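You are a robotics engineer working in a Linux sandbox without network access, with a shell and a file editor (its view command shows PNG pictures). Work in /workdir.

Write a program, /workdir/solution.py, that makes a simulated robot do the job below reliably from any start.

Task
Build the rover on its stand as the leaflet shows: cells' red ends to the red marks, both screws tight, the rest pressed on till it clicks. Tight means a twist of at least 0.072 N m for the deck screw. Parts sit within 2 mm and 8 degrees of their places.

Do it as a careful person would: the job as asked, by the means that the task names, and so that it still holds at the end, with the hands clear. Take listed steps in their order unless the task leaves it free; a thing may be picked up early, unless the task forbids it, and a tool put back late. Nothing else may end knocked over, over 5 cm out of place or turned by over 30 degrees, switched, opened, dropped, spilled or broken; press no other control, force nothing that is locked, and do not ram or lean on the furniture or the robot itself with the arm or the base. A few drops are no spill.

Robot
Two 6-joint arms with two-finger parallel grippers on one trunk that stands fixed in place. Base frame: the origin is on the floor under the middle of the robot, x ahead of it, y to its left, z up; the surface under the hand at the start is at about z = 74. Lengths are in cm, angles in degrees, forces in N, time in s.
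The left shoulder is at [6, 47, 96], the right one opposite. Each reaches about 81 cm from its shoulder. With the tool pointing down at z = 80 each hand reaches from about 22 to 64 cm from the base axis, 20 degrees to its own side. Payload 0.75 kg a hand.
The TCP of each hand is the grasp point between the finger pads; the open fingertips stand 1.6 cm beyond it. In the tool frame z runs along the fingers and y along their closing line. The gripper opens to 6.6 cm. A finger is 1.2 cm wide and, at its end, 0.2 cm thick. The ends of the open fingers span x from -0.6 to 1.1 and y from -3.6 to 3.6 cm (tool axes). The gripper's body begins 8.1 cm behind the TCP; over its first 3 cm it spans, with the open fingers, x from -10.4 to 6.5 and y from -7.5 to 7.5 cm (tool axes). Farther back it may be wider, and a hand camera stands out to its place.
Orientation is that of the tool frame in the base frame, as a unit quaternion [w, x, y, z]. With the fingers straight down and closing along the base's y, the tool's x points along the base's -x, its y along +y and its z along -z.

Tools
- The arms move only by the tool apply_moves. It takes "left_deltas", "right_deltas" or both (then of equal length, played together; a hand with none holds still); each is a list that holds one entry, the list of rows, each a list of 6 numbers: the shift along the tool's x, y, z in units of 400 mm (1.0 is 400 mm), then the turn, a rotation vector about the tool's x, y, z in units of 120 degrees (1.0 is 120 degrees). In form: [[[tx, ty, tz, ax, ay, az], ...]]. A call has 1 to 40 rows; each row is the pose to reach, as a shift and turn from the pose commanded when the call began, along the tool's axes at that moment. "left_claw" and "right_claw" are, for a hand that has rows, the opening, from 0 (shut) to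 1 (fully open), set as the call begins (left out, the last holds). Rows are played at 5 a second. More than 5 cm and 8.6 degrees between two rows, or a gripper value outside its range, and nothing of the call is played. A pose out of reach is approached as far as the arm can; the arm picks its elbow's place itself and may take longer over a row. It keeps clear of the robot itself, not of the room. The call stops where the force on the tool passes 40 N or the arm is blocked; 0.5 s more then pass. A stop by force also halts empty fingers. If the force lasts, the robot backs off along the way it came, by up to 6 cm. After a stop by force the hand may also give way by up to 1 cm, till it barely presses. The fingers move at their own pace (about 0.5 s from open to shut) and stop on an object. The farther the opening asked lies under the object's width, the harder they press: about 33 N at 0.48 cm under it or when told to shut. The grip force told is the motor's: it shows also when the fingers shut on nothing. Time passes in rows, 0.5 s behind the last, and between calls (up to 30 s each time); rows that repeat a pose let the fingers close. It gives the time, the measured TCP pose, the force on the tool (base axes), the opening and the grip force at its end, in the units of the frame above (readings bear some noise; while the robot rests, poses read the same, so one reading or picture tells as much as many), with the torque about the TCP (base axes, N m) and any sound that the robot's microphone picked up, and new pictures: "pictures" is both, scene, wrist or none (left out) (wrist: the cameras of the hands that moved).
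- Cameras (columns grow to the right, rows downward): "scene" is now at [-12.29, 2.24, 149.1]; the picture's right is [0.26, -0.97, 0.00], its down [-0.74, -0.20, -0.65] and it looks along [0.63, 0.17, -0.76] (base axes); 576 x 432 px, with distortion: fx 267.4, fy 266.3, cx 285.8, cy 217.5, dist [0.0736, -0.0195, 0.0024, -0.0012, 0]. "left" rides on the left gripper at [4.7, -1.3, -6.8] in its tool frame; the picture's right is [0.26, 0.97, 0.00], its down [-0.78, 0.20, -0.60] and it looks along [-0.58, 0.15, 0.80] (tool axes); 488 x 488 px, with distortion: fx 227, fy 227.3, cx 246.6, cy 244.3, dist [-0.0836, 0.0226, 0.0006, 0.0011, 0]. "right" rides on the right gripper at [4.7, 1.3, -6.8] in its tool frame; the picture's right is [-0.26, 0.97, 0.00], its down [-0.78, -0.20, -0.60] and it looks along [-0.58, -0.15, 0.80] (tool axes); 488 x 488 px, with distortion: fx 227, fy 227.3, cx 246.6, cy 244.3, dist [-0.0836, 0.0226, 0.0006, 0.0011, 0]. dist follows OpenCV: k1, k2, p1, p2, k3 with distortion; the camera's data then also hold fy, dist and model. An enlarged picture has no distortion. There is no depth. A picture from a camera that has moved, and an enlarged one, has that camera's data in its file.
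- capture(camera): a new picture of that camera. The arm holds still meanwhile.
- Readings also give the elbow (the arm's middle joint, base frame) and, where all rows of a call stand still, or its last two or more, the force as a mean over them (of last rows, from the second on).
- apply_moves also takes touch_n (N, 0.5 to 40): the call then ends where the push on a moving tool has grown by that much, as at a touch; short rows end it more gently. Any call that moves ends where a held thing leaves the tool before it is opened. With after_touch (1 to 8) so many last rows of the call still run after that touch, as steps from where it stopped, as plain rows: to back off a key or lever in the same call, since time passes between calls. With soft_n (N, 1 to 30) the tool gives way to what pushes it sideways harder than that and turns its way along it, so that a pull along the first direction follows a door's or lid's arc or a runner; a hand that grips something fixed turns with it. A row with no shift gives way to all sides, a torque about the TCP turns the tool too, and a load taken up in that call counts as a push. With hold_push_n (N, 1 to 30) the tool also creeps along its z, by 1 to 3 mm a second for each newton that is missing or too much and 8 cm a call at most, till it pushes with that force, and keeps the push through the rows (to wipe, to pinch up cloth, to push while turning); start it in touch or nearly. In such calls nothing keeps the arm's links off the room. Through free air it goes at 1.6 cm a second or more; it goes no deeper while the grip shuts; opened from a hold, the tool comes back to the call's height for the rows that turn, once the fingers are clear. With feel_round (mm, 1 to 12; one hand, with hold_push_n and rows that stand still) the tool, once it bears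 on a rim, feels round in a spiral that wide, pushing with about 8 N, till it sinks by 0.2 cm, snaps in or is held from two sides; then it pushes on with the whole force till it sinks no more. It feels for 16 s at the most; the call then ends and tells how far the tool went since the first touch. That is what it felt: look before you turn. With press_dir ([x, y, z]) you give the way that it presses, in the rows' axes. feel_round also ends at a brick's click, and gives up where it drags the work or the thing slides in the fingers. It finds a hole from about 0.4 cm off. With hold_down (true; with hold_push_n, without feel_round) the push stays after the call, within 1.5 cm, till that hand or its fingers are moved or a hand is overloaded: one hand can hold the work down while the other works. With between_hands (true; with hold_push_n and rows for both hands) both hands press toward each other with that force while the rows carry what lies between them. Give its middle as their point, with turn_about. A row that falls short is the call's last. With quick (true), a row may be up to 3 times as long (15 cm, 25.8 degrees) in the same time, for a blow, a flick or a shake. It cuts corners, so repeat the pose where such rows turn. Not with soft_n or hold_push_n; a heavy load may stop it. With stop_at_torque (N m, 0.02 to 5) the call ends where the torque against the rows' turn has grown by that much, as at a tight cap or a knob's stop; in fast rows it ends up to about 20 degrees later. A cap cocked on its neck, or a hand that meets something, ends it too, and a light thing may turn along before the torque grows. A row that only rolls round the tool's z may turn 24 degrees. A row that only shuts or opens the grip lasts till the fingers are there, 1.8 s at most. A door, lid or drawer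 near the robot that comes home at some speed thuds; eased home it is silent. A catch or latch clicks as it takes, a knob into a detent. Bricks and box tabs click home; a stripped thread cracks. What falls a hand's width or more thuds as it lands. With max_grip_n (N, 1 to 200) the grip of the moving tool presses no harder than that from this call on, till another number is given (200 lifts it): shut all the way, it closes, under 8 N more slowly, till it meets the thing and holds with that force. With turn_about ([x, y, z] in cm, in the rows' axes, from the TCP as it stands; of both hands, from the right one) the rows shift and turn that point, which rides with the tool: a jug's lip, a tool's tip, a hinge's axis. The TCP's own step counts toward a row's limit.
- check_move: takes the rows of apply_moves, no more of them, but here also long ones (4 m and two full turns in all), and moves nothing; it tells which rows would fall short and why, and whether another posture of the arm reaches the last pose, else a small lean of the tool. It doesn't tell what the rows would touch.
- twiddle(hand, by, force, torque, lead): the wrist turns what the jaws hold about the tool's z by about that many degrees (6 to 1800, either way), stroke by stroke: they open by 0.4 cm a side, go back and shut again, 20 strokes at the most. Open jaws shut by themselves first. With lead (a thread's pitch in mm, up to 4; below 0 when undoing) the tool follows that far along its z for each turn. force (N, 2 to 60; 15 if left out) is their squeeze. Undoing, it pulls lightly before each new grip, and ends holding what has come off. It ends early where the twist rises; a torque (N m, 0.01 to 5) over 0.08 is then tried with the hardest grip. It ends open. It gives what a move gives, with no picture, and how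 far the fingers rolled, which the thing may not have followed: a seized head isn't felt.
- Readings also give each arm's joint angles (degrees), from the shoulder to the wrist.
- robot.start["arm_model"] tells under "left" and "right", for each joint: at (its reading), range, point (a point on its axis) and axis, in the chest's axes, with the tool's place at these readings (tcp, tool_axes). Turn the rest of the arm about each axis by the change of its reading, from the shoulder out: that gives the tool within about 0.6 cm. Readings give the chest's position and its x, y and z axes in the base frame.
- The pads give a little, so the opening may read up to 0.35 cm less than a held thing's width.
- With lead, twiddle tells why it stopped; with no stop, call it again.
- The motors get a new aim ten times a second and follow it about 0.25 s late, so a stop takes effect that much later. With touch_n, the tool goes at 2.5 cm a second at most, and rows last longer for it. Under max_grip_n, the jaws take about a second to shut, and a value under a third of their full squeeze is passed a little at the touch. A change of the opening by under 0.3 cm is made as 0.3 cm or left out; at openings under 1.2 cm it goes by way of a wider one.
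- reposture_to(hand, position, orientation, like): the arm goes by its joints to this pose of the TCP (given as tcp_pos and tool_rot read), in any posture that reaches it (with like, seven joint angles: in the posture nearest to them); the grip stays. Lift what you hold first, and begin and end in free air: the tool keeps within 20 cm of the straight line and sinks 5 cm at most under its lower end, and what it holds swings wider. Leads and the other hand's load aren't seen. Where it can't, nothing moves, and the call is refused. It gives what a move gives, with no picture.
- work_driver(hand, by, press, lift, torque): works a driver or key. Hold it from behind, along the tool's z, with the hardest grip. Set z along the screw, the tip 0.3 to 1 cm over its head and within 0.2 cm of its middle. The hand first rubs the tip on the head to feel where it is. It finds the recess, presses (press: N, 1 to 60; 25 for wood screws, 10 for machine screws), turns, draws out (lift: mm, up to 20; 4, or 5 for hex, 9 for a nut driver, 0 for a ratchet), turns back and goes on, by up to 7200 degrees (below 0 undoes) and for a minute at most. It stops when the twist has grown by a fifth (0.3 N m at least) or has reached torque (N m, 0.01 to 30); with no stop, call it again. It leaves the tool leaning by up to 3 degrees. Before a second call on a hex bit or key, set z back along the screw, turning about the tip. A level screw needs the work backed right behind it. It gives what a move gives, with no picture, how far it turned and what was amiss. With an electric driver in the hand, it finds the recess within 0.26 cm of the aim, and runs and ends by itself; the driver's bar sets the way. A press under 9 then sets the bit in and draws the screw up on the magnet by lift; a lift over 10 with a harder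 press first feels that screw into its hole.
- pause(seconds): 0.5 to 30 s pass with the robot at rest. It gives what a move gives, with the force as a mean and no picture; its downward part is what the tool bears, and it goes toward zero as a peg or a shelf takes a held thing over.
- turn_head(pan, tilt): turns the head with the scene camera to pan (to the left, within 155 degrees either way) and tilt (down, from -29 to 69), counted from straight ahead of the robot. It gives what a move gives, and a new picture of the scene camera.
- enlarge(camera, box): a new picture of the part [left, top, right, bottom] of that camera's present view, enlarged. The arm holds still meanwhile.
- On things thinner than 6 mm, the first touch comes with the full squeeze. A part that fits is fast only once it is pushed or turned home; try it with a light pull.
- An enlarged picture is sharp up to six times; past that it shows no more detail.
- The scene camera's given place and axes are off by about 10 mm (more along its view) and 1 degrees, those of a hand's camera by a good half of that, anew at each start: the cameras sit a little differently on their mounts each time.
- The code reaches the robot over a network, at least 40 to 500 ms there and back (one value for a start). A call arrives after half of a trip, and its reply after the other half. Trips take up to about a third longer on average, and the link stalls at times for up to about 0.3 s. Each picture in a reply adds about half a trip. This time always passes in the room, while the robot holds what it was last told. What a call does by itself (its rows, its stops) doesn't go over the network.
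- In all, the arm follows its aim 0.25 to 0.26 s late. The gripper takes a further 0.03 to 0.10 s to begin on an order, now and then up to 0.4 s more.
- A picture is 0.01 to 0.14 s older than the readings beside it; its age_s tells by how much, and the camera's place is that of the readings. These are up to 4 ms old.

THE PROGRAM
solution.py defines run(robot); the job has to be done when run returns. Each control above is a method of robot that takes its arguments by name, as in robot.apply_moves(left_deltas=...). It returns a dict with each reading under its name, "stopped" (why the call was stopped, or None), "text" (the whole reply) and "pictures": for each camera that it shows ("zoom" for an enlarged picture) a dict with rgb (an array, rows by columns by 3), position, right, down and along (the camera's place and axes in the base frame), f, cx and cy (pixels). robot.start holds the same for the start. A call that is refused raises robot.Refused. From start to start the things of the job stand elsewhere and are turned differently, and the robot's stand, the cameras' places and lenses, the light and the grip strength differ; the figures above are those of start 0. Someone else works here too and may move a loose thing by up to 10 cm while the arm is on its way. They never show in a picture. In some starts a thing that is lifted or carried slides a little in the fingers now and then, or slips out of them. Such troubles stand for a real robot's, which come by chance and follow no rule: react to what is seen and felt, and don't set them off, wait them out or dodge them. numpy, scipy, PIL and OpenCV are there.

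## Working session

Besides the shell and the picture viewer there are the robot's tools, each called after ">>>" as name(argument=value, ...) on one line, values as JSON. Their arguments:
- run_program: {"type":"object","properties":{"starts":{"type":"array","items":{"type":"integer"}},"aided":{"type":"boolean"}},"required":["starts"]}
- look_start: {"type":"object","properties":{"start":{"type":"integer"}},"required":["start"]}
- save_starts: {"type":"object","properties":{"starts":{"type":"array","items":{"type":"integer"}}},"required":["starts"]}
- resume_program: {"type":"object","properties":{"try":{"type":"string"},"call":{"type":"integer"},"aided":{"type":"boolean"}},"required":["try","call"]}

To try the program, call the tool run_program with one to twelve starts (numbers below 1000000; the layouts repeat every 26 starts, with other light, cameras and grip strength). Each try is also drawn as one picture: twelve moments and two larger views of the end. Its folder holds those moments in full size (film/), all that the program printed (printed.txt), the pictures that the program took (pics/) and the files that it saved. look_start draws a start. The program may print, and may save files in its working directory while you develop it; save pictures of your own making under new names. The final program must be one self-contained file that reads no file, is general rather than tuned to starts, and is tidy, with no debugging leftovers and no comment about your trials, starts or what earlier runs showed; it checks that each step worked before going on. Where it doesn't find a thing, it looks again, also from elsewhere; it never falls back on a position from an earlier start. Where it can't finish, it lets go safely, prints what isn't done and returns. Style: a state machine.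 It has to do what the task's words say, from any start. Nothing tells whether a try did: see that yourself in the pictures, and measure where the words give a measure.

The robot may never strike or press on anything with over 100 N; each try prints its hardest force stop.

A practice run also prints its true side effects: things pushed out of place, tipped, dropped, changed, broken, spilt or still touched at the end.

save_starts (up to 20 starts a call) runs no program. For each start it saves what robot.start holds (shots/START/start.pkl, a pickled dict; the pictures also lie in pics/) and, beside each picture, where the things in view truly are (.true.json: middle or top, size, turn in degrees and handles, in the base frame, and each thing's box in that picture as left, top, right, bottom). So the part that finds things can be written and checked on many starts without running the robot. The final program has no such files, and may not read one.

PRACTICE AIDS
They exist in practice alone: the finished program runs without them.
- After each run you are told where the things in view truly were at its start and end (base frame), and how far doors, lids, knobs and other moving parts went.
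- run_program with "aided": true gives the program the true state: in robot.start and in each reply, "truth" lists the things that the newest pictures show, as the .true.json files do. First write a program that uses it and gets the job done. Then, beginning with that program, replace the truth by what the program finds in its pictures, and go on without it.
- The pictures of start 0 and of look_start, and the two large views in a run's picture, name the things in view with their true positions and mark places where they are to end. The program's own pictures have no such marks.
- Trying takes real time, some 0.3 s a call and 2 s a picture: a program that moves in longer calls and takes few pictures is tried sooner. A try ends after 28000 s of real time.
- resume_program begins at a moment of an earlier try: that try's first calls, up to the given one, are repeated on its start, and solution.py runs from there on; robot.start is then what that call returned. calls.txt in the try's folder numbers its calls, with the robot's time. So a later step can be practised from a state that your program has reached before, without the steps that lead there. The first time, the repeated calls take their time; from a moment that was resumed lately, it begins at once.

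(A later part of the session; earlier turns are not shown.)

>>> run_program(starts=[0,1,2,3])

```text
start 0: the program ran to its end; ended at 2861 s after 1480 calls; force stops 0; side effects: none; picture: runs/021_start0/film.png
truly, at the start (base frame, cm): gear motor middle [32.2, 27.4, 75.1], turned -171.0 degrees; gear motor middle [39.6, 2.3, 75.1], turned 159.0 degrees; battery cell middle [41.0, 26.0, 74.9], turned -168.0 degrees; battery cell middle [50.4, 44.7, 74.9], turned 89.0 degrees; rover deck middle [43.3, -8.3, 76.0], turned -85.0 degrees; motor clip middle [28.3, 0.4, 74.6], turned 22.0 degrees; motor clip middle [51.9, 8.1, 74.6], turned -146.0 degrees; front bumper middle [44.9, 46.8, 74.8], turned -106.0 degrees; deck screw middle [22.5, -2.2, 74.3], turned -131.0 degrees; deck screw middle [28.7, -6.8, 74.3], turned -122.0 degrees; rover controller middle [44.0, 36.2, 74.8], turned -58.0 degrees; motor shield middle [61.7, 41.8, 74.9], turned -172.0 degrees; sonar sensor middle [51.5, 15.6, 74.7], turned 140.0 degrees; lamp dome middle [52.3, -22.1, 74.6], turned 103.0 degrees; lamp dome middle [56.0, -12.6, 74.6], turned 141.0 degrees; rover antenna middle [36.9, 51.7, 74.8], turned -56.0 degrees
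truly, at the end (base frame, cm): gear motor middle [41.5, 18.2, 77.9], turned 179.0 degrees; gear motor middle [41.4, 9.7, 77.9], turned 180.0 degrees; battery cell middle [33.4, 14.0, 77.7], turned -91.0 degrees; battery cell middle [36.5, 14.0, 77.7], turned 89.0 degrees; rover deck middle [37.8, 14.4, 81.2], turned -94.0 degrees; motor clip middle [39.7, 17.6, 78.2], turned 89.0 degrees; motor clip middle [39.6, 10.4, 78.2], turned 90.0 degrees; front bumper middle [30.6, 14.0, 77.7], turned -91.0 degrees; deck screw middle [31.3, 16.7, 80.7], turned 89.0 degrees; rover controller middle [38.4, 14.5, 81.9], turned -94.0 degrees; motor shield middle [38.1, 14.6, 83.0], turned 86.0 degrees; sonar sensor middle [32.5, 15.0, 82.8], turned -94.0 degrees; lamp dome middle [34.6, 15.4, 81.8], turned 18.0 degrees; lamp dome middle [34.3, 12.8, 82.5], turned -88.0 degrees; rover antenna middle [42.6, 14.4, 84.0], turned -156.0 degrees; rover wheel middle [50.0, 26.0, 77.0], turned -176.0 degrees
check: the screw is not in its place
pick: the screw is not where it was
pick: the screw is not where it was
pick: the controller is not where it was
insert: the controller does not go into its place
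pick: the shield is not where it was
carry: the sonar can't be made out in the fingers
carry: the sonar can't be made out in the fingers
check: the sonar is not in its place
check: the antenna is not in its place
check: the antenna is not in its place
pick: the red dome is not where it was
pick: the green dome is not where it was
check: the green dome is not in its place
check: the green dome is not in its place
check: the green dome is not in its place
check: the green dome is not in its place
check: the green dome is not in its place
check: the green dome is not in its place
pick: the left arm was stopped: stopped in row 7 (left hand): the held thing left the tool; the commanded pose is now the measured one
check: the green dome is not in its place
pick: the grip on the green dome is 2.07 cm wide, which doesn't fit
Not done: the cell has not clicked
Not done: the cell has not clicked
Not done: the bumper has not clicked
Not done: the green dome is not fitted
Not done: the wheel is not fitted
Not done: the wheel is not fitted

start 1: the program ran to its end; ended at 978 s after 503 calls; force stops 1, the hardest at 42 N; side effects: rover screw0 is still touched; picture: runs/021_start1/film.png
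truly, at the start (base frame, cm): gear motor middle [42.9, 7.2, 75.1], turned 180.0 degrees; gear motor middle [42.9, -19.2, 75.1], turned 180.0 degrees; battery cell middle [49.7, 15.2, 74.9], turned 76.0 degrees; battery cell middle [38.5, 2.5, 74.9], turned -10.0 degrees; rover deck middle [40.0, -30.5, 75.7], turned -86.0 degrees; motor clip middle [39.2, 24.5, 74.6], turned 27.0 degrees; motor clip middle [65.1, -34.2, 74.6], turned -132.0 degrees; front bumper middle [59.1, 13.8, 74.8], turned -174.0 degrees; deck screw middle [38.0, -17.8, 74.3], turned -51.0 degrees; deck screw middle [58.1, -10.5, 74.3], turned 23.0 degrees; rover controller middle [43.4, 32.3, 74.8], turned -165.0 degrees; motor shield middle [62.4, 21.8, 74.9], turned -99.0 degrees; sonar sensor middle [60.2, 30.2, 74.7], turned 34.0 degrees; lamp dome middle [49.6, -22.3, 74.6], turned 150.0 degrees; lamp dome middle [60.9, -4.4, 74.6], turned 162.0 degrees; rover antenna middle [45.3, 2.5, 74.6], turned 33.0 degrees
truly, at the end (base frame, cm): gear motor middle [51.5, -1.8, 77.9], turned 179.0 degrees; gear motor middle [51.3, -10.4, 77.9], turned 179.0 degrees; battery cell middle [43.3, -5.9, 77.7], turned -91.0 degrees; battery cell middle [46.4, -6.0, 77.7], turned 89.0 degrees; rover deck middle [47.8, -6.0, 80.8], turned -91.0 degrees; motor clip middle [49.7, -2.4, 78.2], turned 89.0 degrees; motor clip middle [49.6, -9.6, 78.2], turned 89.0 degrees; front bumper middle [40.6, -5.9, 77.6], turned -91.0 degrees; deck screw middle [41.1, -3.2, 84.7], turned 149.0 degrees; rover controller middle [43.4, 32.3, 74.8], turned -165.0 degrees; motor shield middle [62.4, 21.8, 74.9], turned -99.0 degrees; sonar sensor middle [60.2, 30.2, 74.7], turned 34.0 degrees; lamp dome middle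 [49.6, -22.3, 74.6], turned 150.0 degrees; lamp dome middle [33.5, 9.7, 74.7], turned -57.0 degrees; rover antenna middle [45.3, 2.5, 74.6], turned 33.0 degrees; rover wheel middle [56.6, 6.7, 77.0], turned 180.0 degrees
insert: the right arm was stopped: stopped in row 6 (right hand): the force on the tool passed its limit at 42 N (the readings are from after the stop); the commanded pose is now the measured one
carry: there is no way to bring the screw to its place
recover: there is no place to put the screw down
recover: there is no place to put the screw down
recover: there is no place to put the screw down
recover: there is no place to put the screw down
recover: there is no place to put the screw down
recover: there is no place to put the screw down
recover: there is no place to put the screw down
recover: there is no place to put the screw down
recover: there is no place to put the screw down
recover: there is no place to put the screw down
recover: there is no place to put the screw down
Not done: the cell has not clicked
Not done: the cell has not clicked
Not done: the screw is not fitted
Not done: the screw is not fitted
Not done: the controller is not fitted
Not done: the shield is not fitted
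Not done: the sonar is not fitted
Not done: the antenna is not fitted
Not done: the red dome is not fitted
Not done: the green dome is not fitted
Not done: the wheel is not fitted
Not done: the wheel is not fitted

start 2: the program ran to its end; ended at 675 s after 384 calls; force stops 0; side effects: none; picture: runs/021_start2/film.png
truly, at the start (base frame, cm): gear motor middle [49.7, 15.5, 75.1], turned -153.0 degrees; gear motor middle [43.5, -8.4, 75.1], turned -170.0 degrees; battery cell middle [41.6, 21.2, 74.9], turned 0.0 degrees; battery cell middle [51.6, 34.2, 74.9], turned -129.0 degrees; rover deck middle [42.0, -16.9, 76.0], turned -94.0 degrees; motor clip middle [34.1, 2.1, 74.6], turned -39.0 degrees; motor clip middle [60.3, 0.5, 74.6], turned 22.0 degrees; front bumper middle [51.6, 41.2, 74.8], turned 173.0 degrees; deck screw middle [34.3, -34.0, 74.3], turned -167.0 degrees; rover controller middle [60.6, 27.1, 74.8], turned -88.0 degrees; motor shield middle [35.6, 32.7, 74.9], turned 78.0 degrees; sonar sensor middle [59.9, 10.8, 74.7], turned 52.0 degrees; lamp dome middle [72.4, -28.6, 74.6], turned 104.0 degrees; lamp dome middle [36.1, 7.2, 74.6], turned 12.0 degrees; rover antenna middle [35.4, 41.5, 74.8], turned -34.0 degrees; rover wheel middle [58.7, 19.1, 77.0], turned -178.0 degrees
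truly, at the end (base frame, cm): gear motor middle [49.7, 15.5, 75.1], turned -153.0 degrees; gear motor middle [52.3, -0.2, 76.6], turned 179.0 degrees; battery cell middle [41.6, 21.2, 74.9], turned 0.0 degrees; battery cell middle [51.6, 34.2, 74.9], turned -129.0 degrees; rover deck middle [42.0, -16.9, 76.0], turned -94.0 degrees; motor clip middle [38.4, 3.3, 74.9], turned -80.0 degrees; motor clip middle [31.7, 13.9, 74.6], turned -167.0 degrees; front bumper middle [51.6, 41.2, 74.8], turned 173.0 degrees; deck screw middle [34.3, -34.0, 74.3], turned -167.0 degrees; rover controller middle [60.6, 27.1, 74.8], turned -88.0 degrees; motor shield middle [35.6, 32.7, 74.9], turned 78.0 degrees; sonar sensor middle [59.9, 10.8, 74.7], turned 52.0 degrees; lamp dome middle [35.9, 8.2, 74.7], turned 102.0 degrees; rover antenna middle [35.4, 41.5, 74.8], turned -34.0 degrees; rover wheel middle [58.7, 19.1, 77.0], turned -178.0 degrees; rover wheel middle [52.7, -5.5, 77.0], turned -180.0 degrees
pick: the grip on the clip is 0.0 cm wide, which doesn't fit
check: the motor is not in its place
pick: the motor is not where it was
pick: the motor is not where it was
pick: the motor is not where it was
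pick: the motor is not where it was
pick: the motor is not where it was
hunt: the motor is nowhere to be seen
check: the motor is not in its place
pick: the motor is not where it was
Not done: the motor is not fitted
Not done: the motor is not fitted
Not done: the clip is not fitted
Not done: the clip is not fitted
Not done: the cell is not fitted
Not done: the cell is not fitted
Not done: the bumper is not fitted
Not done: the deck is not fitted
Not done: the screw is not fitted
Not done: the screw is not fitted
Not done: the controller is not fitted
Not done: the shield is not fitted
Not done: the sonar is not fitted
Not done: the antenna is not fitted
Not done: the red dome is not fitted
Not done: the green dome is not fitted
Not done: the wheel is not fitted
Not done: the wheel is not fitted

start 3: the program ran to its end; ended at 770 s after 353 calls; force stops 0; side effects: rover cell1 is still touched; picture: runs/021_start3/film.png
truly, at the start (base frame, cm): gear motor middle [35.0, -3.4, 75.1], turned 161.0 degrees; gear motor middle [35.8, -15.5, 75.1], turned -177.0 degrees; battery cell middle [35.3, 15.3, 74.9], turned -166.0 degrees; battery cell middle [63.8, 29.5, 74.9], turned 37.0 degrees; rover deck middle [48.9, -27.1, 75.7], turned -90.0 degrees; motor clip middle [54.9, 25.3, 74.6], turned -140.0 degrees; motor clip middle [44.9, -18.6, 74.6], turned 54.0 degrees; front bumper middle [54.4, 16.6, 74.8], turned 31.0 degrees; deck screw middle [35.3, -32.8, 74.4], turned -46.0 degrees; deck screw middle [31.1, -21.3, 74.3], turned -120.0 degrees; rover controller middle [36.6, 28.5, 74.8], turned 150.0 degrees; motor shield middle [48.0, 31.0, 74.9], turned -137.0 degrees; sonar sensor middle [64.9, 16.5, 74.7], turned 67.0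 degrees; lamp dome middle [51.6, -14.9, 74.6], turned -34.0 degrees; lamp dome middle [47.8, -37.7, 74.6], turned 23.0 degrees; rover antenna middle [61.5, 1.4, 74.8], turned -41.0 degrees
truly, at the end (base frame, cm): gear motor middle [51.3, -1.7, 77.9], turned -180.0 degrees; gear motor middle [51.3, -10.3, 77.9], turned -180.0 degrees; battery cell middle [46.3, -6.1, 77.7], turned 90.0 degrees; battery cell middle [43.6, -5.9, 80.7], turned -89.0 degrees; rover deck middle [48.9, -27.1, 75.7], turned -90.0 degrees; motor clip middle [49.6, -2.4, 78.2], turned 90.0 degrees; motor clip middle [49.5, -9.6, 78.2], turned 90.0 degrees; front bumper middle [54.4, 16.6, 74.8], turned 31.0 degrees; deck screw middle [35.3, -32.8, 74.4], turned -46.0 degrees; deck screw middle [31.1, -21.3, 74.3], turned -120.0 degrees; rover controller middle [36.6, 28.5, 74.8], turned 150.0 degrees; motor shield middle [48.0, 31.0, 74.9], turned -137.0 degrees; sonar sensor middle [64.9, 16.5, 74.7], turned 67.0 degrees; lamp dome middle [51.6, -14.9, 74.6], turned -34.0 degrees; lamp dome middle [47.8, -37.7, 74.6], turned 23.0 degrees; rover antenna middle [61.5, 1.4, 74.8], turned -41.0 degrees
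insert: the cell does not go into its place
recover: there is no place to put the cell down
recover: there is no place to put the cell down
recover: there is no place to put the cell down
recover: there is no place to put the cell down
recover: there is no place to put the cell down
recover: there is no place to put the cell down
recover: there is no place to put the cell down
recover: there is no place to put the cell down
recover: there is no place to put the cell down
recover: there is no place to put the cell down
recover: there is no place to put the cell down
recover: there is no place to put the cell down
Not done: the cell has not clicked
Not done: the cell is not fitted
Not done: the bumper is not fitted
Not done: the deck is not fitted
Not done: the screw is not fitted
Not done: the screw is not fitted
Not done: the controller is not fitted
Not done: the shield is not fitted
Not done: the sonar is not fitted
Not done: the antenna is not fitted
Not done: the red dome is not fitted
Not done: the green dome is not fitted
Not done: the wheel is not fitted
Not done: the wheel is not fitted
```

```bash
cd /workdir; cat >> dev/hook.py <<'E'
_print=print
def print(*a,**k):
    if k: return _print(*a,**k)
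    if str(a[0]).startswith('Not done') and 'not fitted' in str(a[1]): return
    _print(str(a[0])[:70],*a[1:])
E
cat > dev/n.sh <<'E'
#!/bin/bash
# n.sh RUN [from-pattern [to-pattern]] : brief notes ; P=1 keeps picture lines
f=$(ls -d /workdir/runs/$1*|head -1)/notes.txt
sed -E 's/ +/ /g; s/\[ /[/g; s/ \]/]/g; s/([0-9])\. /\1 /g; s/([0-9])\.\]/\1]/g; s/\b0\./\./g; s/ w[0-9]+ / /; s/array//; s/np.float[0-9]+//; s/Trouble//' $f | sed -n "/${2:-.}/,/${3:-ZZZ}/p" | { [ -n "$P" ] && cat || grep -v '^ #'; } | grep -v '^choose\|^carry t\|^check t\|^recover t\|^set_down t' | sed -E 's/^CK call /CK/' | cut -c1-220 | awk '/^(pick|hunt|poke)/{printf "\n"} {printf "%s;",$0}'; echo
E
dev/n.sh 021_start0 . 'pick t.* controller'
```

```text
survey t0 motor;calibrate t11 motor;CK90;
hunt t155 motor;CK120;
pick t208 motor left cost .1 direct True motor tilt 10>10 w1.87 at [38 1 75];insert t237 motor; R 0: m [2 1 -3] .1 F [5 -4 11] #56; check False (.79, ([0 , .01, .02, -.57, .37, .38]));CK146;
pick t257 motor left cost .0 direct True motor tilt 10>10 w1.87 at [31 26 75];insert t282 motor; R 0: m [-11 -5 -3] .3 F [0 0 5] #66; check False (.56, ([.01, .02, .05, .23, .2 , .71]));CK171;
pick t303 clip left cost 9.3 direct True clip tilt 30>60 w3.4 at [51 7 75];insert t332 clip; R 0: m [0 5 9] .3 F [0 1 7] #74; R 8: m [-2 4 6] .1 F [1 0 14] #74; > 188 apply_moves heard: snap; R 14: m [-3 3 -9] .4 F [2 -2 20] snap #74; check True (.89, ([.01, .02, .02, .42, -.26, .28]));CK192;
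pick t351 clip left cost 9.7 direct False clip tilt 0>0 w3.4 at [27 -1 75];CK208;
pick t390 clip left cost 4.7 direct True clip tilt 40>50 w3.4 at [32 24 75];insert t415 clip; R 0: m [6 2 10] .3 F [1 -1 7] #89; R 8: m [7 -2 8] .3 F [0 2 16] #89; > 228 apply_moves heard: snap; R 14: m [5 -3 -3] .4 F [0 2 24] snap #89; check True (.9, ([0 , .01, .03, .4 , .09, -.1]));CK232;
pick t438 cell left cost 4.8 direct True cell tilt 7>0 w1.85 at [50 43 75];insert t469 cell; R 0: m [1 6 15] .4 F [0 -1 8] #98; R 8: m [-8 -3 -23] .2 F [-3 2 8] #98; R 14: m [-9 -5 -24] .2 F [0 0 16] #98; R 19: m [-9 -5 -25] .2 F [0 -2 23] #98; R 24: m [-10 -6 -26] .2 F [1 -2 26] #98; check False (.94, ([.06, .02, -.15, -1.73, .6 , .06]));
poke t496 cell; P 8 [-9 -3 -14] F [4 -4 14] ; P 14 [-10 -6 -16] F [-1 2 18] ; P 19 [-10 -7 -17] F [2 -2 24] ; P 24 [-10 -7 -19] F [3 -4 31] ;CK272;
pick t521 cell left cost 6.3 direct True cell tilt 12>10 w1.85 at [40 25 75];insert t545 cell; R 0: m [3 11 25] .6 F [-2 3 8] #108; R 8: m [-1 9 16] .5 F [1 -1 15] #108; R 14: m [-11 5 -2] .4 F [3 -3 23] #108; R 19: m [-11 5 -5] .3 F [5 -4 29] #108; R 24: m [-12 5 -5] .4 F [2 -2 33] #108; check False (.91, ([-.15, .02, -.11, 1.35, .07, -.32]));
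poke t572 cell; P 8 [-1 -15 -14] F [-1 1 10] ; P 14 [-1 -12 -16] F [2 -3 17] ; P 19 [0 -12 -18] F [2 -4 26] ; P 24 [-1 -14 -19] F [2 -4 31] ;CK309;
pick t594 bumper left cost 4.8 direct True bumper tilt 10>10 w0.625 at [44 46 75];insert t614 bumper; R 0: m [-1 2 11] .3 F [-2 4 8] #118; R 8: m [-1 6 4] .2 F [-4 -1 15] #118; R 14: m [-2 11 1] .2 F [-6 4 21] #118; R 19: m [-2 11 -4] .3 F [-6 -2 31] #118; R 24: m [-4 12 -5] .4 F [-12 0 35] #118; check False (.92, ([.02, .01, .12, .71, -.26, -.07]));
poke t643 bumper; P 8 [-4 0 -8] F [-4 2 10] ; P 14 [-5 2 -11] F [-6 -2 17] ; P 19 [-8 6 -11] F [-6 -1 22] ; P 24 [-11 13 -12] F [-6 -4 24] ; P 8 [-14 14 -18] F [-1 -5 9] ; P 14 [-16 19 -30] F [-4 0 17] ; P 19 [-15 20 -31] F [-4 -3 20] ; P 24 [-17 22 -33] F [-6 -5 28] ; P 8 [-7 3 -25] F [1 -3 6] ; P 14 [-8 6 -30] F [-3 -5 15] ; P 19 [-13 -4 -50] F [-5 -3 18] ; P 24 [-15 -4 -51] F [-7 -3 21] ;CK366;
pick t708 deck left cost 7.5 direct True deck tilt 40>40 w5.79 at [42 -10 76];insert t736 deck; R 0: m [11 7 45] .8 F [0 1 12] #130; R caught: m [18 -5 52] 5.5 F [0 -2 0] #133; R 0: m [4 14 76] 1.1 F [-7 4 20] #135; R caught: m [-6 -8 75] 1.4 F [0 2 -1] #138; R 0: m [26 25 90] 1.1 F [-1 0 16] #140; R caught: m [24 37 94] 1.5 F [2 -4 -1] #143; R 0: m [-14 -7 6] .6 F [0 -1 7] #145; check False (.92, ([-.08, -.08, .07, .81, -1.13, .07]));CK424;
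pick t809 screw left cost 3.7 direct True screw tilt 10>70 w0.9 at [27 -8 74]; touch -.08; off [.06 .09 .13];insert t843 screw; R 0: m [-3 -12 -18] .5 F [1 -6 6] #158; check False (.78, ([.04, -0 , -.21, -.59, 2.69, -1.37]));CK452;
pick t865 screw right cost 6.0 direct True screw tilt 40>40 w0.9 at [21 -3 74]; touch .08; off [.04 -.01 .03];insert t899 screw; R 0: m [-29 13 102] 1.1 F [-6 -9 7] #171; R caught: m [-15 -15 77] 4.2 F [0 -1 -1] #174; R 0: m [-13 12 78] .7 F [-8 -11 6] #175; R caught: m [78 -32 290] 16.6 F [3 4 0] #180; R 0: m [14 47 -16] .7 F [10 11 12] #181; check False (.16, ([-.3 , -.05, .22, -5.98, 1.2 , -.05])); !! ('the screw is not in its place');CK503;
hunt t975 screw;CK510;
pick t984 screw left cost 1.5 direct False screw tilt 7>7 wNone at [53 12 74]; touch -.12; off [.03 -.02 .21];CK527;
pick t1017 screw left cost 6.6 direct True screw tilt 10>70 w0.9 at [33 26 74]; !! ('the screw is not where it was');CK530;
pick t1027 screw left cost 6.6 direct True screw tilt 10>70 w0.9 at [33 26 74]; !! ('the screw is not where it was');CK535;
pick t1034 screw left cost 9.5 direct True screw tilt 40>40 w0.9 at [33 26 74]; touch -.01; off [-.03 .03 .06];CK559;
pick t1087 screw right cost 7.6 direct True screw tilt 40>40 w0.9 at [40 0 74]; touch -.02; off [0 .05 .08];insert t1127 screw; R 0: m [37 6 -50] .8 F [-2 -4 4] #224; check False (.67, ([-.14, .23, -.26, -3.17, -1.68, -.02]));CK585;
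pick t1146 controller left cost .0 direct True controller tilt 0>0 w3.8 at [43 35 75]; !! ('the controller is not where it was');CK589;
hunt t1163 controller;CK595;
pick t1169 controller left cost 2.4 direct True controller tilt 30>30 w3.8 at [50 37 75];insert t1188 controller; R 0: m [13 9 65] .7 F [-2 2 14] #240; R caught: m [17 11 68] 4.3 F [1 -2 -1] #243; R 0: m [13 31 75] 1.1 F [0 0 12] #245; R caught: m [13 30 74] .7 F [2 -3 -2] #248; R 0: m [9 16 66] .8 F [-2 4 14] #250; R caught: m [14 29 73] 1.2 F [2 0 0] #253; R 0: m [6 28 69] 1.1 F [0 2 14] #255; R caught: m [9 29 73] 1.1 F [0 -2 -1] #258; R 0: m [27 14 66] 1.0 F [-2 3 16] #260; R caught: m [27 14 69] .7 F [-2 4 -1] #263; R 0: m [15 35 66] 1.1 F [-1 1 14] #265; R caught: m [15 37 69] 1.1 F [0 1 0] #268; R 0: m [11 8 66] .8 F [-3 6 13] #270; R caught: m [11 7 68] .8 F [-1 3 -2] #273; R 0: m [28 35 68] 1.0 F [0 0 13] #275; R caught: m [28 36 70] .8 F [3 -3 -3] #278; R 0: m [4 29 66] .9 F [-1 2 13] #280; R caught: m [6 27 68] .7 F [0 0 -2] #283; !! ('the controller does not go into its place');CK709;
pick t1380 controller left cost 3.9 direct True controller tilt 10>10 w3.8 at [24 -9 75];insert t1412 controller; R 0: m [16 23 78] 1.0 F [1 0 18] #292; R caught: m [12 20 73] .6 F [-4 4 -2] #295; R 0: m [11 16 65] .6 F [2 -3 17] #297; R caught: m [11 16 68] .6 F [-1 0 0] #300; R 0: m [10 7 63] .4 F [-1 1 16] #302; R caught: m [-13 -14 63] .8 F [1 -1 -1] #305; R 0: m [-16 6 2] .3 F [-2 2 5] #307; R 8: m [-15 6 -1] .3 F [5 -6 12] #307; R 14: m [-15 1 -5] .3 F [6 -6 16] #307; > 766 apply_moves heard: snap; R 19: m [-17 -3 -17] .3 F [2 -1 19] snap #307; check True (.82, ([-.05, .24, -.09, .57, -1.42, .17]));CK770;
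pick t1491 shield left cost .0 direct True shield tilt 10>10 w3.4 at [61 40 75]; !! ('the shield is not where it was');CK774;
pick t1507 shield left cost 1.0 direct True shield tilt 30>30 w3.4 at [60 42 75];insert t1529 shield; R 0: m [8 2 61] .8 F [6 -3 18] #320; R caught: m [5 -4 60] 1.1 F [5 -3 1] #323; R 0: m [-4 -8 3] .2 F [-11 9 6] #325; > 804 apply_moves heard: snap; R 8: m [-2 -4 -11] .2 F [6 -3 18] snap #325; check True (.8, ([-.04, -.05, -.04, -.11, -.5 , -.16]));CK808;
pick t1566 sonar left cost 8.8 direct True sonar tilt 40>50 w4.5 at [50 14 75]; !! ("the sonar can't be made out in the fingers"); !! ("the sonar can't be made out in the fingers");CK833;
pick t1621 sonar left cost 1.2 direct True sonar tilt 0>0 w4.5 at [33 25 76];insert t1643 sonar; R 0: m [22 15 78] 1.2 F [-2 3 16] #353; R caught: m [22 10 74] 2.9 F [1 -2 1] #357; R 0: m [15 15 58] .6 F [1 1 18] #359; R caught: m [21 18 61] 2.0 F [-2 2 0] #363; R 0: m [1 4 57] .4 F [-3 4 15] #365; R caught: m [-6 17 29] 1.6 F [-2 3 -2] #369; R 0: m [-7 6 29] .3 F [1 -1 16] #371; R 8: m [-6 4 26] .4 F [1 -1 21] #371; R 14: m [-6 0 24] .3 F [2 -4 26] #371; R 19: m [-7 -3 19] .3 F [3 -4 33] #371; R 24: m [-8 -11 14] .3 F [1 -3 34] #371; > 893 apply_moves heard: thud; check False (.25, ([-.01, .03, -.09, -1.38, -4.22, 1.78])); !! ('the sonar is not in its place');CK896;
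hunt t1738 sonar;CK902;
pick t1743 sonar left cost 15.5 direct False sonar tilt 10>10 w3.12 at [22 11 75];CK917;
pick t1776 sonar left cost 4.9 direct True sonar tilt 40>50 w4.5 at [44 35 75];insert t1806 sonar; R 0: m [-1 9 -10] .3 F [-1 1 4] #392; R 8: m [-4 4 -17] .1 F [5 -4 12] #392; > 939 apply_moves heard: snap; R 14: m [-4 4 -28] .3 F [4 -2 20] snap #392; check True (.44, ([.01, .13, -.16, -.39, -1.71, -.2]));CK943;
pick t1832 antenna left cost 4.5 direct True antenna tilt 21>70 w0.54 at [36 51 75];insert t1857 antenna; R 0: m [0 44 23] .9 F [0 1 8] #403; R 8: m [-5 57 7] 1.2 F [8 -3 10] #403; R 14: m [-14 73 -10] 1.7 F [6 -4 17] #403; R 19: m [-26 92 -27] 2.3 F [9 -7 21] #403; R 24: m [-48 119 -51] 3.0 F [8 -5 24] #403; check False (.89, ([-.08, .47, .22, -.76, -1.62, .3])); !! ('the antenna is not in its place');CK971;
pick t1891 antenna left cost .7 direct True antenna tilt 30>30 w1.57 at [42 13 84];insert t1920 antenna; R 0: m [-1 35 42] 1.1 F [-3 4 8] #415; R caught: m [1 41 36] 1.9 F [9 -7 1] #419; R 0: m [-3 14 29] .3 F [-6 5 8] #421; R 8: m [-5 42 11] .9 F [2 0 14] #421; R 14: m [-9 66 -11] 1.5 F [9 -4 18] #421; R 19: m [-10 73 -18] 1.7 F [6 -2 21] #421; R 24: m [-12 91 -41] 2.1 F [7 -3 23] #421; check False (.86, ([-.09, .27, .37, .03, .42, .99])); !! ('the antenna is not in its place');CK1012;
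pick t1974 antenna left cost .6 direct True antenna tilt 30>30 w1.57 at [41 13 84];insert t1993 antenna; R 0: m [-3 38 44] 1.0 F [-4 3 10] #433; R caught: m [8 36 75] 3.2 F [-1 0 2] #436; R 0: m [3 47 73] 1.4 F [7 -2 12] #438; R caught: m [-1 43 77] 2.5 F [12 -5 3] #441; R 0: m [-5 44 24] 1.0 F [-2 4 12] #443; R 8: m [-7 54 12] 1.4 F [-2 5 15] #443; R 14: m [-20 69 -31] 1.7 F [14 -5 18] #443; R 19: m [-19 80 -41] 1.7 F [14 -5 20] #443; R 24: m [-20 109 -78] 2.6 F [19 -8 23] #443; > 1061 apply_moves heard: snap; check True (.56, ([-.23, .8 , -.09, 2.14, 1.91, .04]));CK1064;
pick t2064 red dome right cost 7.2 direct True red dome tilt 31>60 w1.3 at [54 -14 75]; !! ('the red dome is not where it was');CK1068;
pick t2083 red dome right cost 8.8 direct True red dome tilt 41>50 w1.3 at [56 -13 75];insert t2109 red dome; R 0: m [-14 -12 57] .6 F [-2 -3 12] #456; R caught: m [-17 -12 68] .4 F [-1 -2 0] #459; R 0: m [-32 9 60] .8 F [0 -1 10] #461; R caught: m [-35 8 67] .9 F [-4 -5 0] #464; R 0: m [-14 -7 62] .6 F [-1 -3 12] #466; R caught: m [-15 -8 66] .5 F [-2 -3 2] #469; R 0: m [-33 -5 65] .8 F [2 3 11] #471; R caught: m [-34 -6 67] .9 F [-1 -1 0] #474; R 0: m [-15 -3 67] .9 F [0 -1 10] #476; R caught: m [-12 -8 67] 1.2 F [2 4 -3] #479; R 0: m [-25 -3 65] .8 F [-2 -3 11] #481; R caught: m [-25 -5 67] .7 F [0 0 1] #484; R 0: m [-36 -3 65] .8 F [3 3 10] #486; R caught: m [-37 -5 67] .7 F [-2 -2 0] #489; R 0: m [-7 12 67] .6 F [-1 1 11] #491; R caught: m [-3 12 69] .7 F [2 3 -2] #494; R 0: m [-6 14 -19] .8 F [-1 1 7] #496; R 8: m [-7 14 -19] .2 F [3 6 10] #496; > 1176 apply_moves heard: snap; R 14: m [-2 16 -30] .5 F [5 9 15] snap #496; check True (.78, ([-.03, .12, -.24, -.4 , -3.1 , .15]));CK1180;
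pick t2283 green dome right cost 8.6 direct False green dome tilt 12>12 w1.3 at [51 -23 75]; !! ('the green dome is not where it was');CK1183;
pick t2298 green dome right cost 8.5 direct False green dome tilt 7>7 w1.3 at [53 -23 75];CK1200;
pick t2330 green dome left cost 3.5 direct True green dome tilt 21>70 w1.3 at [31 -1 75];insert t2360 green dome; R 0: m [11 10 20] .3 F [2 2 10] #515; R 8: m [13 10 19] .5 F [2 0 19] #515; R 14: m [2 9 0] .4 F [1 -1 21] #515; R 19: m [-44 -4 -84] 2.0 F [4 -1 20] #515; R 24: m [-49 -3 -90] 2.2 F [4 2 25] #515; check False (.24, ([.02, -.04, -.08, -3.13, -7.47, -.08])); !! ('the green dome is not in its place');CK1229;
hunt t2395 green dome;CK1235;
pick t2402 green dome left cost 3.7 direct True green dome tilt 21>70 w1.3 at [33 20 75];insert t2431 green dome; R 0: m [6 3 22] .4 F [-2 -1 9] #529; R 8: m [6 4 21] .3 F [0 0 16] #529; R 14: m [4 6 14] .1 F [1 -1 23] #529; R 19: m [-8 4 -9] .6 F [3 -1 27] #529; R 24: m [-48 -13 -93] 2.3 F [3 0 25] #529; check False (.22, ([-.19, -.26, -.17, -.95, -2.83, .31])); !! ('the green dome is not in its place');CK1265;
hunt t2467 green dome;CK1271;
pick t2473 green dome left cost .2 direct True green dome tilt 10>10 w1.3 at [33 21 75];insert t2498 green dome; R 0: m [-10 -8 23] .4 F [2 -1 16] #543; R 8: m [-10 -6 22] .3 F [3 -3 21] #543; R 14: m [-10 -3 19] .2 F [2 -1 27] #543; R 19: m [-10 3 14] .3 F [1 2 31] #543; R 24: m [-9 5 14] .3 F [1 2 36] #543; check False (.25, ([-.06, .61, -.05, -.64, -5.19, -1.06])); !! ('the green dome is not in its place');CK1300;
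hunt t2533 green dome;CK1306;
pick t2538 green dome left cost 7.6 direct True green dome tilt 21>70 w1.3 at [26 19 75];insert t2564 green dome; R 0: m [10 17 22] .7 F [2 -3 7] #557; R 8: m [8 17 19] .6 F [3 -2 13] #557; R 14: m [3 17 14] .4 F [2 -4 21] #557; R 19: m [-11 17 -13] .6 F [1 -2 26] #557; R 24: m [-18 14 -27] .9 F [1 0 32] #557; check False (.25, ([-.05, .1 , -.09, 7.96, -5.15, -.58])); !! ('the green dome is not in its place');CK1334;
hunt t2599 green dome;CK1354;
pick t2617 green dome left cost 3.5 direct True green dome tilt 21>70 w1.3 at [36 27 75];insert t2644 green dome; R 0: m [13 14 22] .7 F [0 -1 12] #572; R 8: m [11 17 21] .3 F [2 -3 15] #572; R 14: m [9 17 20] .3 F [0 -3 23] #572; R 19: m [-1 17 -6] .6 F [1 0 28] #572; R 24: m [-5 17 -16] .9 F [5 -4 31] #572; check False (.26, ([-.09, .07, -.01, 2.92, -2.24, -1.86])); !! ('the green dome is not in its place');CK1384;
hunt t2680 green dome;CK1390;
pick t2686 green dome left cost .3 direct True green dome tilt 20>20 w1.3 at [32 20 75];insert t2708 green dome; R 0: m [13 7 24] .5 F [5 -3 14] #586; R 8: m [13 8 22] .6 F [6 -6 21] #586; R 14: m [19 12 19] 1.0 F [-3 3 21] #586; R 19: m [22 32 -15] 1.3 F [3 -2 21] #586; R 24: m [13 25 -47] .8 F [0 2 23] #586; check False (.58, ([.22, .16, .26, -9.65, 9.13, 1.58])); !! ('the green dome is not in its place');CK1418;
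pick t2742 green dome left cost .6 direct True green dome tilt 15>20 w1.3 at [34 14 82]; > 1428 apply_moves heard: pop; > 1429 apply_moves stopped in row 7 (left hand): the held thing left the tool; the commanded pose is now the measured one; !! ('the left arm was stopped: stopped in row 7 (left hand): the held thing left the tool; the commanded pose is now the measured one');CK1432;
hunt t2766 green dome;CK1436;
pick t2773 green dome left cost .4 direct True green dome tilt 13>10 w1.3 at [33 15 82];insert t2794 green dome; R 0: m [-8 -1 22] .4 F [-3 4 8] #607; R 8: m [-10 1 19] .3 F [4 -1 20] #607; R 14: m [-12 4 9] .3 F [2 -3 27] #607; R 19: m [-16 5 2] .4 F [0 1 27] #607; R 24: m [-24 3 -19] .3 F [1 2 30] #607; check False (.45, ([-.01, .4 , -.1 , -3.9 , 10.79, 1.67])); !! ('the green dome is not in its place');CK1464;
pick t2826 green dome left cost .3 direct True green dome tilt 18>0 w1.3 at [34 15 82]; > 1476 apply_moves heard: snap; !! ("the grip on the green dome is 2.07 cm wide, which doesn't fit");finish t2856 green dome;
```

```bash
cd /workdir; cat dev/o.py; python3 dev/o.py 021_start0 290 5 130-133 145-147 156-160 169-174 181 183
```

```text
# o.py RUN size cols n1 n2 a-b ... : sheet of overlay pictures
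import sys,glob,cv2,numpy as np
d=sorted(glob.glob(f'/workdir/runs/{sys.argv[1]}*'))[0]; size,cols=int(sys.argv[2]),int(sys.argv[3]); ns=[]
for a in sys.argv[4:]:
    p=[int(x) for x in a.split('-')]; ns+=list(range(p[0],p[-1]+1))
ims=[cv2.imread(f'{d}/o/{n:04d}.jpg') for n in ns]; ims=[cv2.resize(i,(size,size),interpolation=cv2.INTER_AREA) for i in ims if i is not None]
ims+=[ims[0]*0]*(-len(ims)%cols); cv2.imwrite('/workdir/v/a.png',np.vstack([np.hstack(ims[k:k+cols]) for k in range(0,len(ims),cols)]))
```

View /workdir/v/a.png

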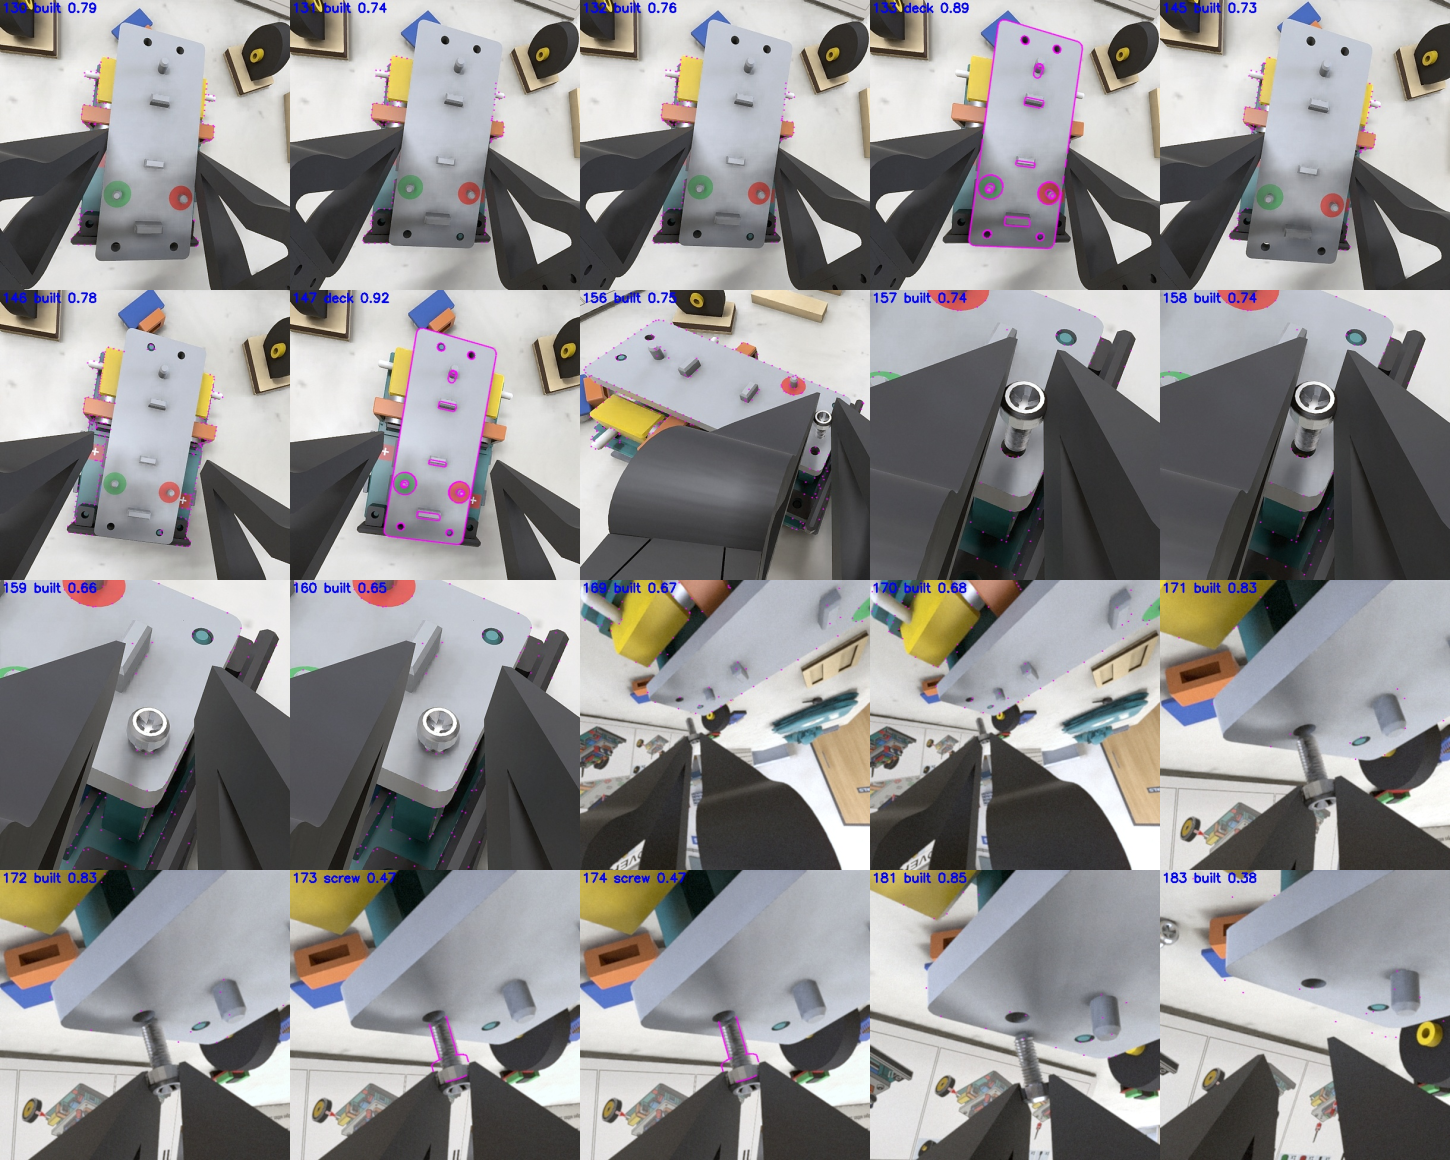

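```bash
cd /workdir; grep -E '#(15[0-5]|16[2-8]|17[3-9]|180) ' runs/021_start0/notes.txt | sed -E 's/ +/ /g' | cut -c1-90; python3 dev/o.py 021_start0 360 4 153-155 164-168 177-180; sed -n 5,52p src/d_vision.py; sed -n 93,106p src/d_vision.py
```

```text
 #150 screw 0.61 sh1.00 [-0.03 0.04 -0.07 -7.96 -3.36 -1.02] n1 r0.5 0.2s
 #151 screw 0.42 sh0.86 [ 0.14 -0.11 0.15 1.68 -0.28 6.37] n7 r0.9 0.1s
 #152 screw 0.45 sh0.89 [ 0.14 -0.1 0.16 1.69 -0.26 6.35] n25 r0.9 0.2s
 #153 screw 0.62 sh0.85 [ 0.02 -0.06 -0.08 0.03 0.73 0.8 ] n7 r0.9 0.2s
 #154 screw 0.62 sh0.85 [ 0.01 -0.05 -0.07 0.06 0.73 0.98] n25 r0.9 0.6s
 #155 built 0.75 sh0.40 [ 0.02 0.11 0.24 -1.33 -1.4 0.17] n7 r0.8 0.7s
 #162 screw 0.68 sh1.00 [ 0.08 -0. 0.02 -1.52 -3.08 11.67] n1 r0.8 0.1s
 #163 screw 0.75 sh1.00 [-0.08 -0.02 -0.18 0.36 0.99 -0.38] n1 r0.8 0.1s
 #164 screw 0.67 sh1.00 [-0.01 -0.04 -0.24 -0.18 1.21 -0.49] n1 r0.5 0.1s
 #165 screw 0.68 sh0.89 [-0.1 -0.08 0.19 -3.79 2.86 5.68] n7 r0.9 0.2s
 #166 screw 0.70 sh0.90 [-0.1 -0.08 0.2 -4.02 2.88 5.69] n25 r0.9 0.2s
 #167 screw 0.60 sh0.88 [-0.02 -0.02 0. -0.78 -2.03 -3.15] n7 r0.9 0.1s
 #168 screw 0.60 sh0.87 [-0.01 -0.02 0. -0.81 -2.1 -3.26] n25 r0.9 0.3s
 #173 screw 0.47 sh0.87 [ 0.35 0.36 -0.46 -3.98 3.12 1.87] n7 r0.9 0.1s
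 #174 screw 0.47 sh0.97 [ 0.29 0.3 -0.44 -2.92 2.13 3.06] n25 r0.9 0.3s
 #175 built 0.80 sh0.04 [-0.03 -0.01 0.1 -0.14 -0.25 0.23] n7 r0.6 0.3s
 #176 built 0.84 sh0.04 [ 0.08 0.04 0.06 -0.52 -0.16 0.94] n7 r0.8 0.3s
 #177 screw 0.18 sh0.92 [ 0.28 0.1 0.13 -4.08 3.29 0.81] n7 r0.9 0.1s
 #178 screw 0.21 sh0.82 [ 0.38 0.23 0.22 2.34 -7.17 -0.53] n25 r0.9 0.2s
 #179 screw 0.36 sh0.52 [-1. -1.39 2.78 4.67 7.14 -0.31] n7 r2.7 0.3s
 #180 screw 0.49 sh0.61 [ 0.62 0.17 2.08 19.25 11.46 5.34] n25 r2.7 0.2s
TINTS = np.array([  # for each of COLOURS: hue and its leeway, least and most saturation, least and most value
    (0, 999, -1, 0.13, 0.5, 9), (0, 999, -1, 0.2, -1, 0.36), (219, 50, 0.04, 0.2, 0.45, 1.0),
    (0, 999, -1, 0.2, 0.25, 0.72), (188, 14, 0.18, 1, -1, 9), (47, 8, 0.42, 1, -1, 9), (19, 7, 0.3, 1, -1, 9),
    (-2, 9, 0.33, 1, -1, 9), (130, 25, 0.25, 1, -1, 9), (214, 9, 0.33, 1, 0.4, 9), (227, 11, 0.2, 1, -1, 1.0),
    (33, 10, 0.16, 0.45, 0.3, 9), (0, 999, -1, 0.24, 0.2, 9), (300, 20, 0.35, 1, -1, 9)], np.float32)
BLACK, GLITTER = COLOURS.index("black"), COLOURS.index("glitter")
DIRECTIONS = 8


def ramp(x):
    return np.clip(x, 0, 1)


def tones(image):
    """Hue, saturation and value; the saturation of dark pixels is played down."""
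    hsv = cv2.cvtColor(np.maximum(image, 0), cv2.COLOR_RGB2HSV)
    hsv[..., 1] *= hsv[..., 2] * 1.15 / (hsv[..., 2] + 0.15)
    return hsv


def likeness(hsv, colour):
    """How well tones match a colour (or an array of colours), from 0 to 1."""
    hue, leeway, s0, s1, v0, v1 = np.moveaxis(TINTS[colour], -1, 0)
    h, s, v = np.moveaxis(hsv, -1, 0)
    return (ramp(2 - abs((h - hue + 180) % 360 - 180) / leeway) * ramp(1 + (s - s0) / np.clip(s0 / 2, 0.02, 0.12))
            * ramp(1 + (s1 - s) / 0.1) * ramp(1 + np.minimum(v - v0, v1 - v) / 0.18))


def table_tint(rgb):
    """The colour cast of a picture in which the table is the main bright thing."""
    px = rgb[::3, ::3].reshape(-1, 3).astype(float)
    px = px[px.max(1) < 252] if (px.max(1) < 252).any() else px
    px = px[px.sum(1) >= np.percentile(px.sum(1), 60)] + 1
    px /= px.mean(1, keepdims=True)
    tint = np.median(px, axis=0)
    for width in (0.08, 0.04, 0.03):
        tint = np.average(px, axis=0, weights=np.exp(-((px - tint) ** 2).sum(1) / width ** 2) + 1e-9)
    return tint


def balanced(rgb, tint):
    """A picture in which the well-lit table is white."""
    image = rgb.astype(np.float32) / np.float32(tint)
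    px = image[::4, ::4].reshape(-1, 3)
    value = px.max(1)
    plain = value[(value - px.min(1) < 0.15 * value) & (value > 90)]
    return image / np.float32(np.percentile(plain, 80) if len(plain) > 0.02 * len(px) else 200)

    def painted(self, scale):
        """The picture with a colour of their own on patches that glitter, as a screw does but not its shadow."""
        def disc(size):
            return cv2.getStructuringElement(cv2.MORPH_ELLIPSE, (int(size) | 1,) * 2)

        def closed(image, size):
            return cv2.morphologyEx(image, cv2.MORPH_CLOSE, disc(max(size * scale, 3)))

        value = cv2.GaussianBlur(self.image.mean(2), (0, 0), 0.7)
        ridges = closed(value, 0.36) + closed(-value, 0.36)
        mask = ramp((ridges - 2 * np.median(ridges) - 0.02) / 0.06) * ramp(2.5 - self.hsv[..., 1] / 0.1)
        mask = -closed(-closed(mask, 0.3), 0.28)[..., None]
        return View(np.float32(self.image * (1 - mask) + mask * [0.7, 0.1, 0.7]), self.focal, self.centre, self.eye)
```

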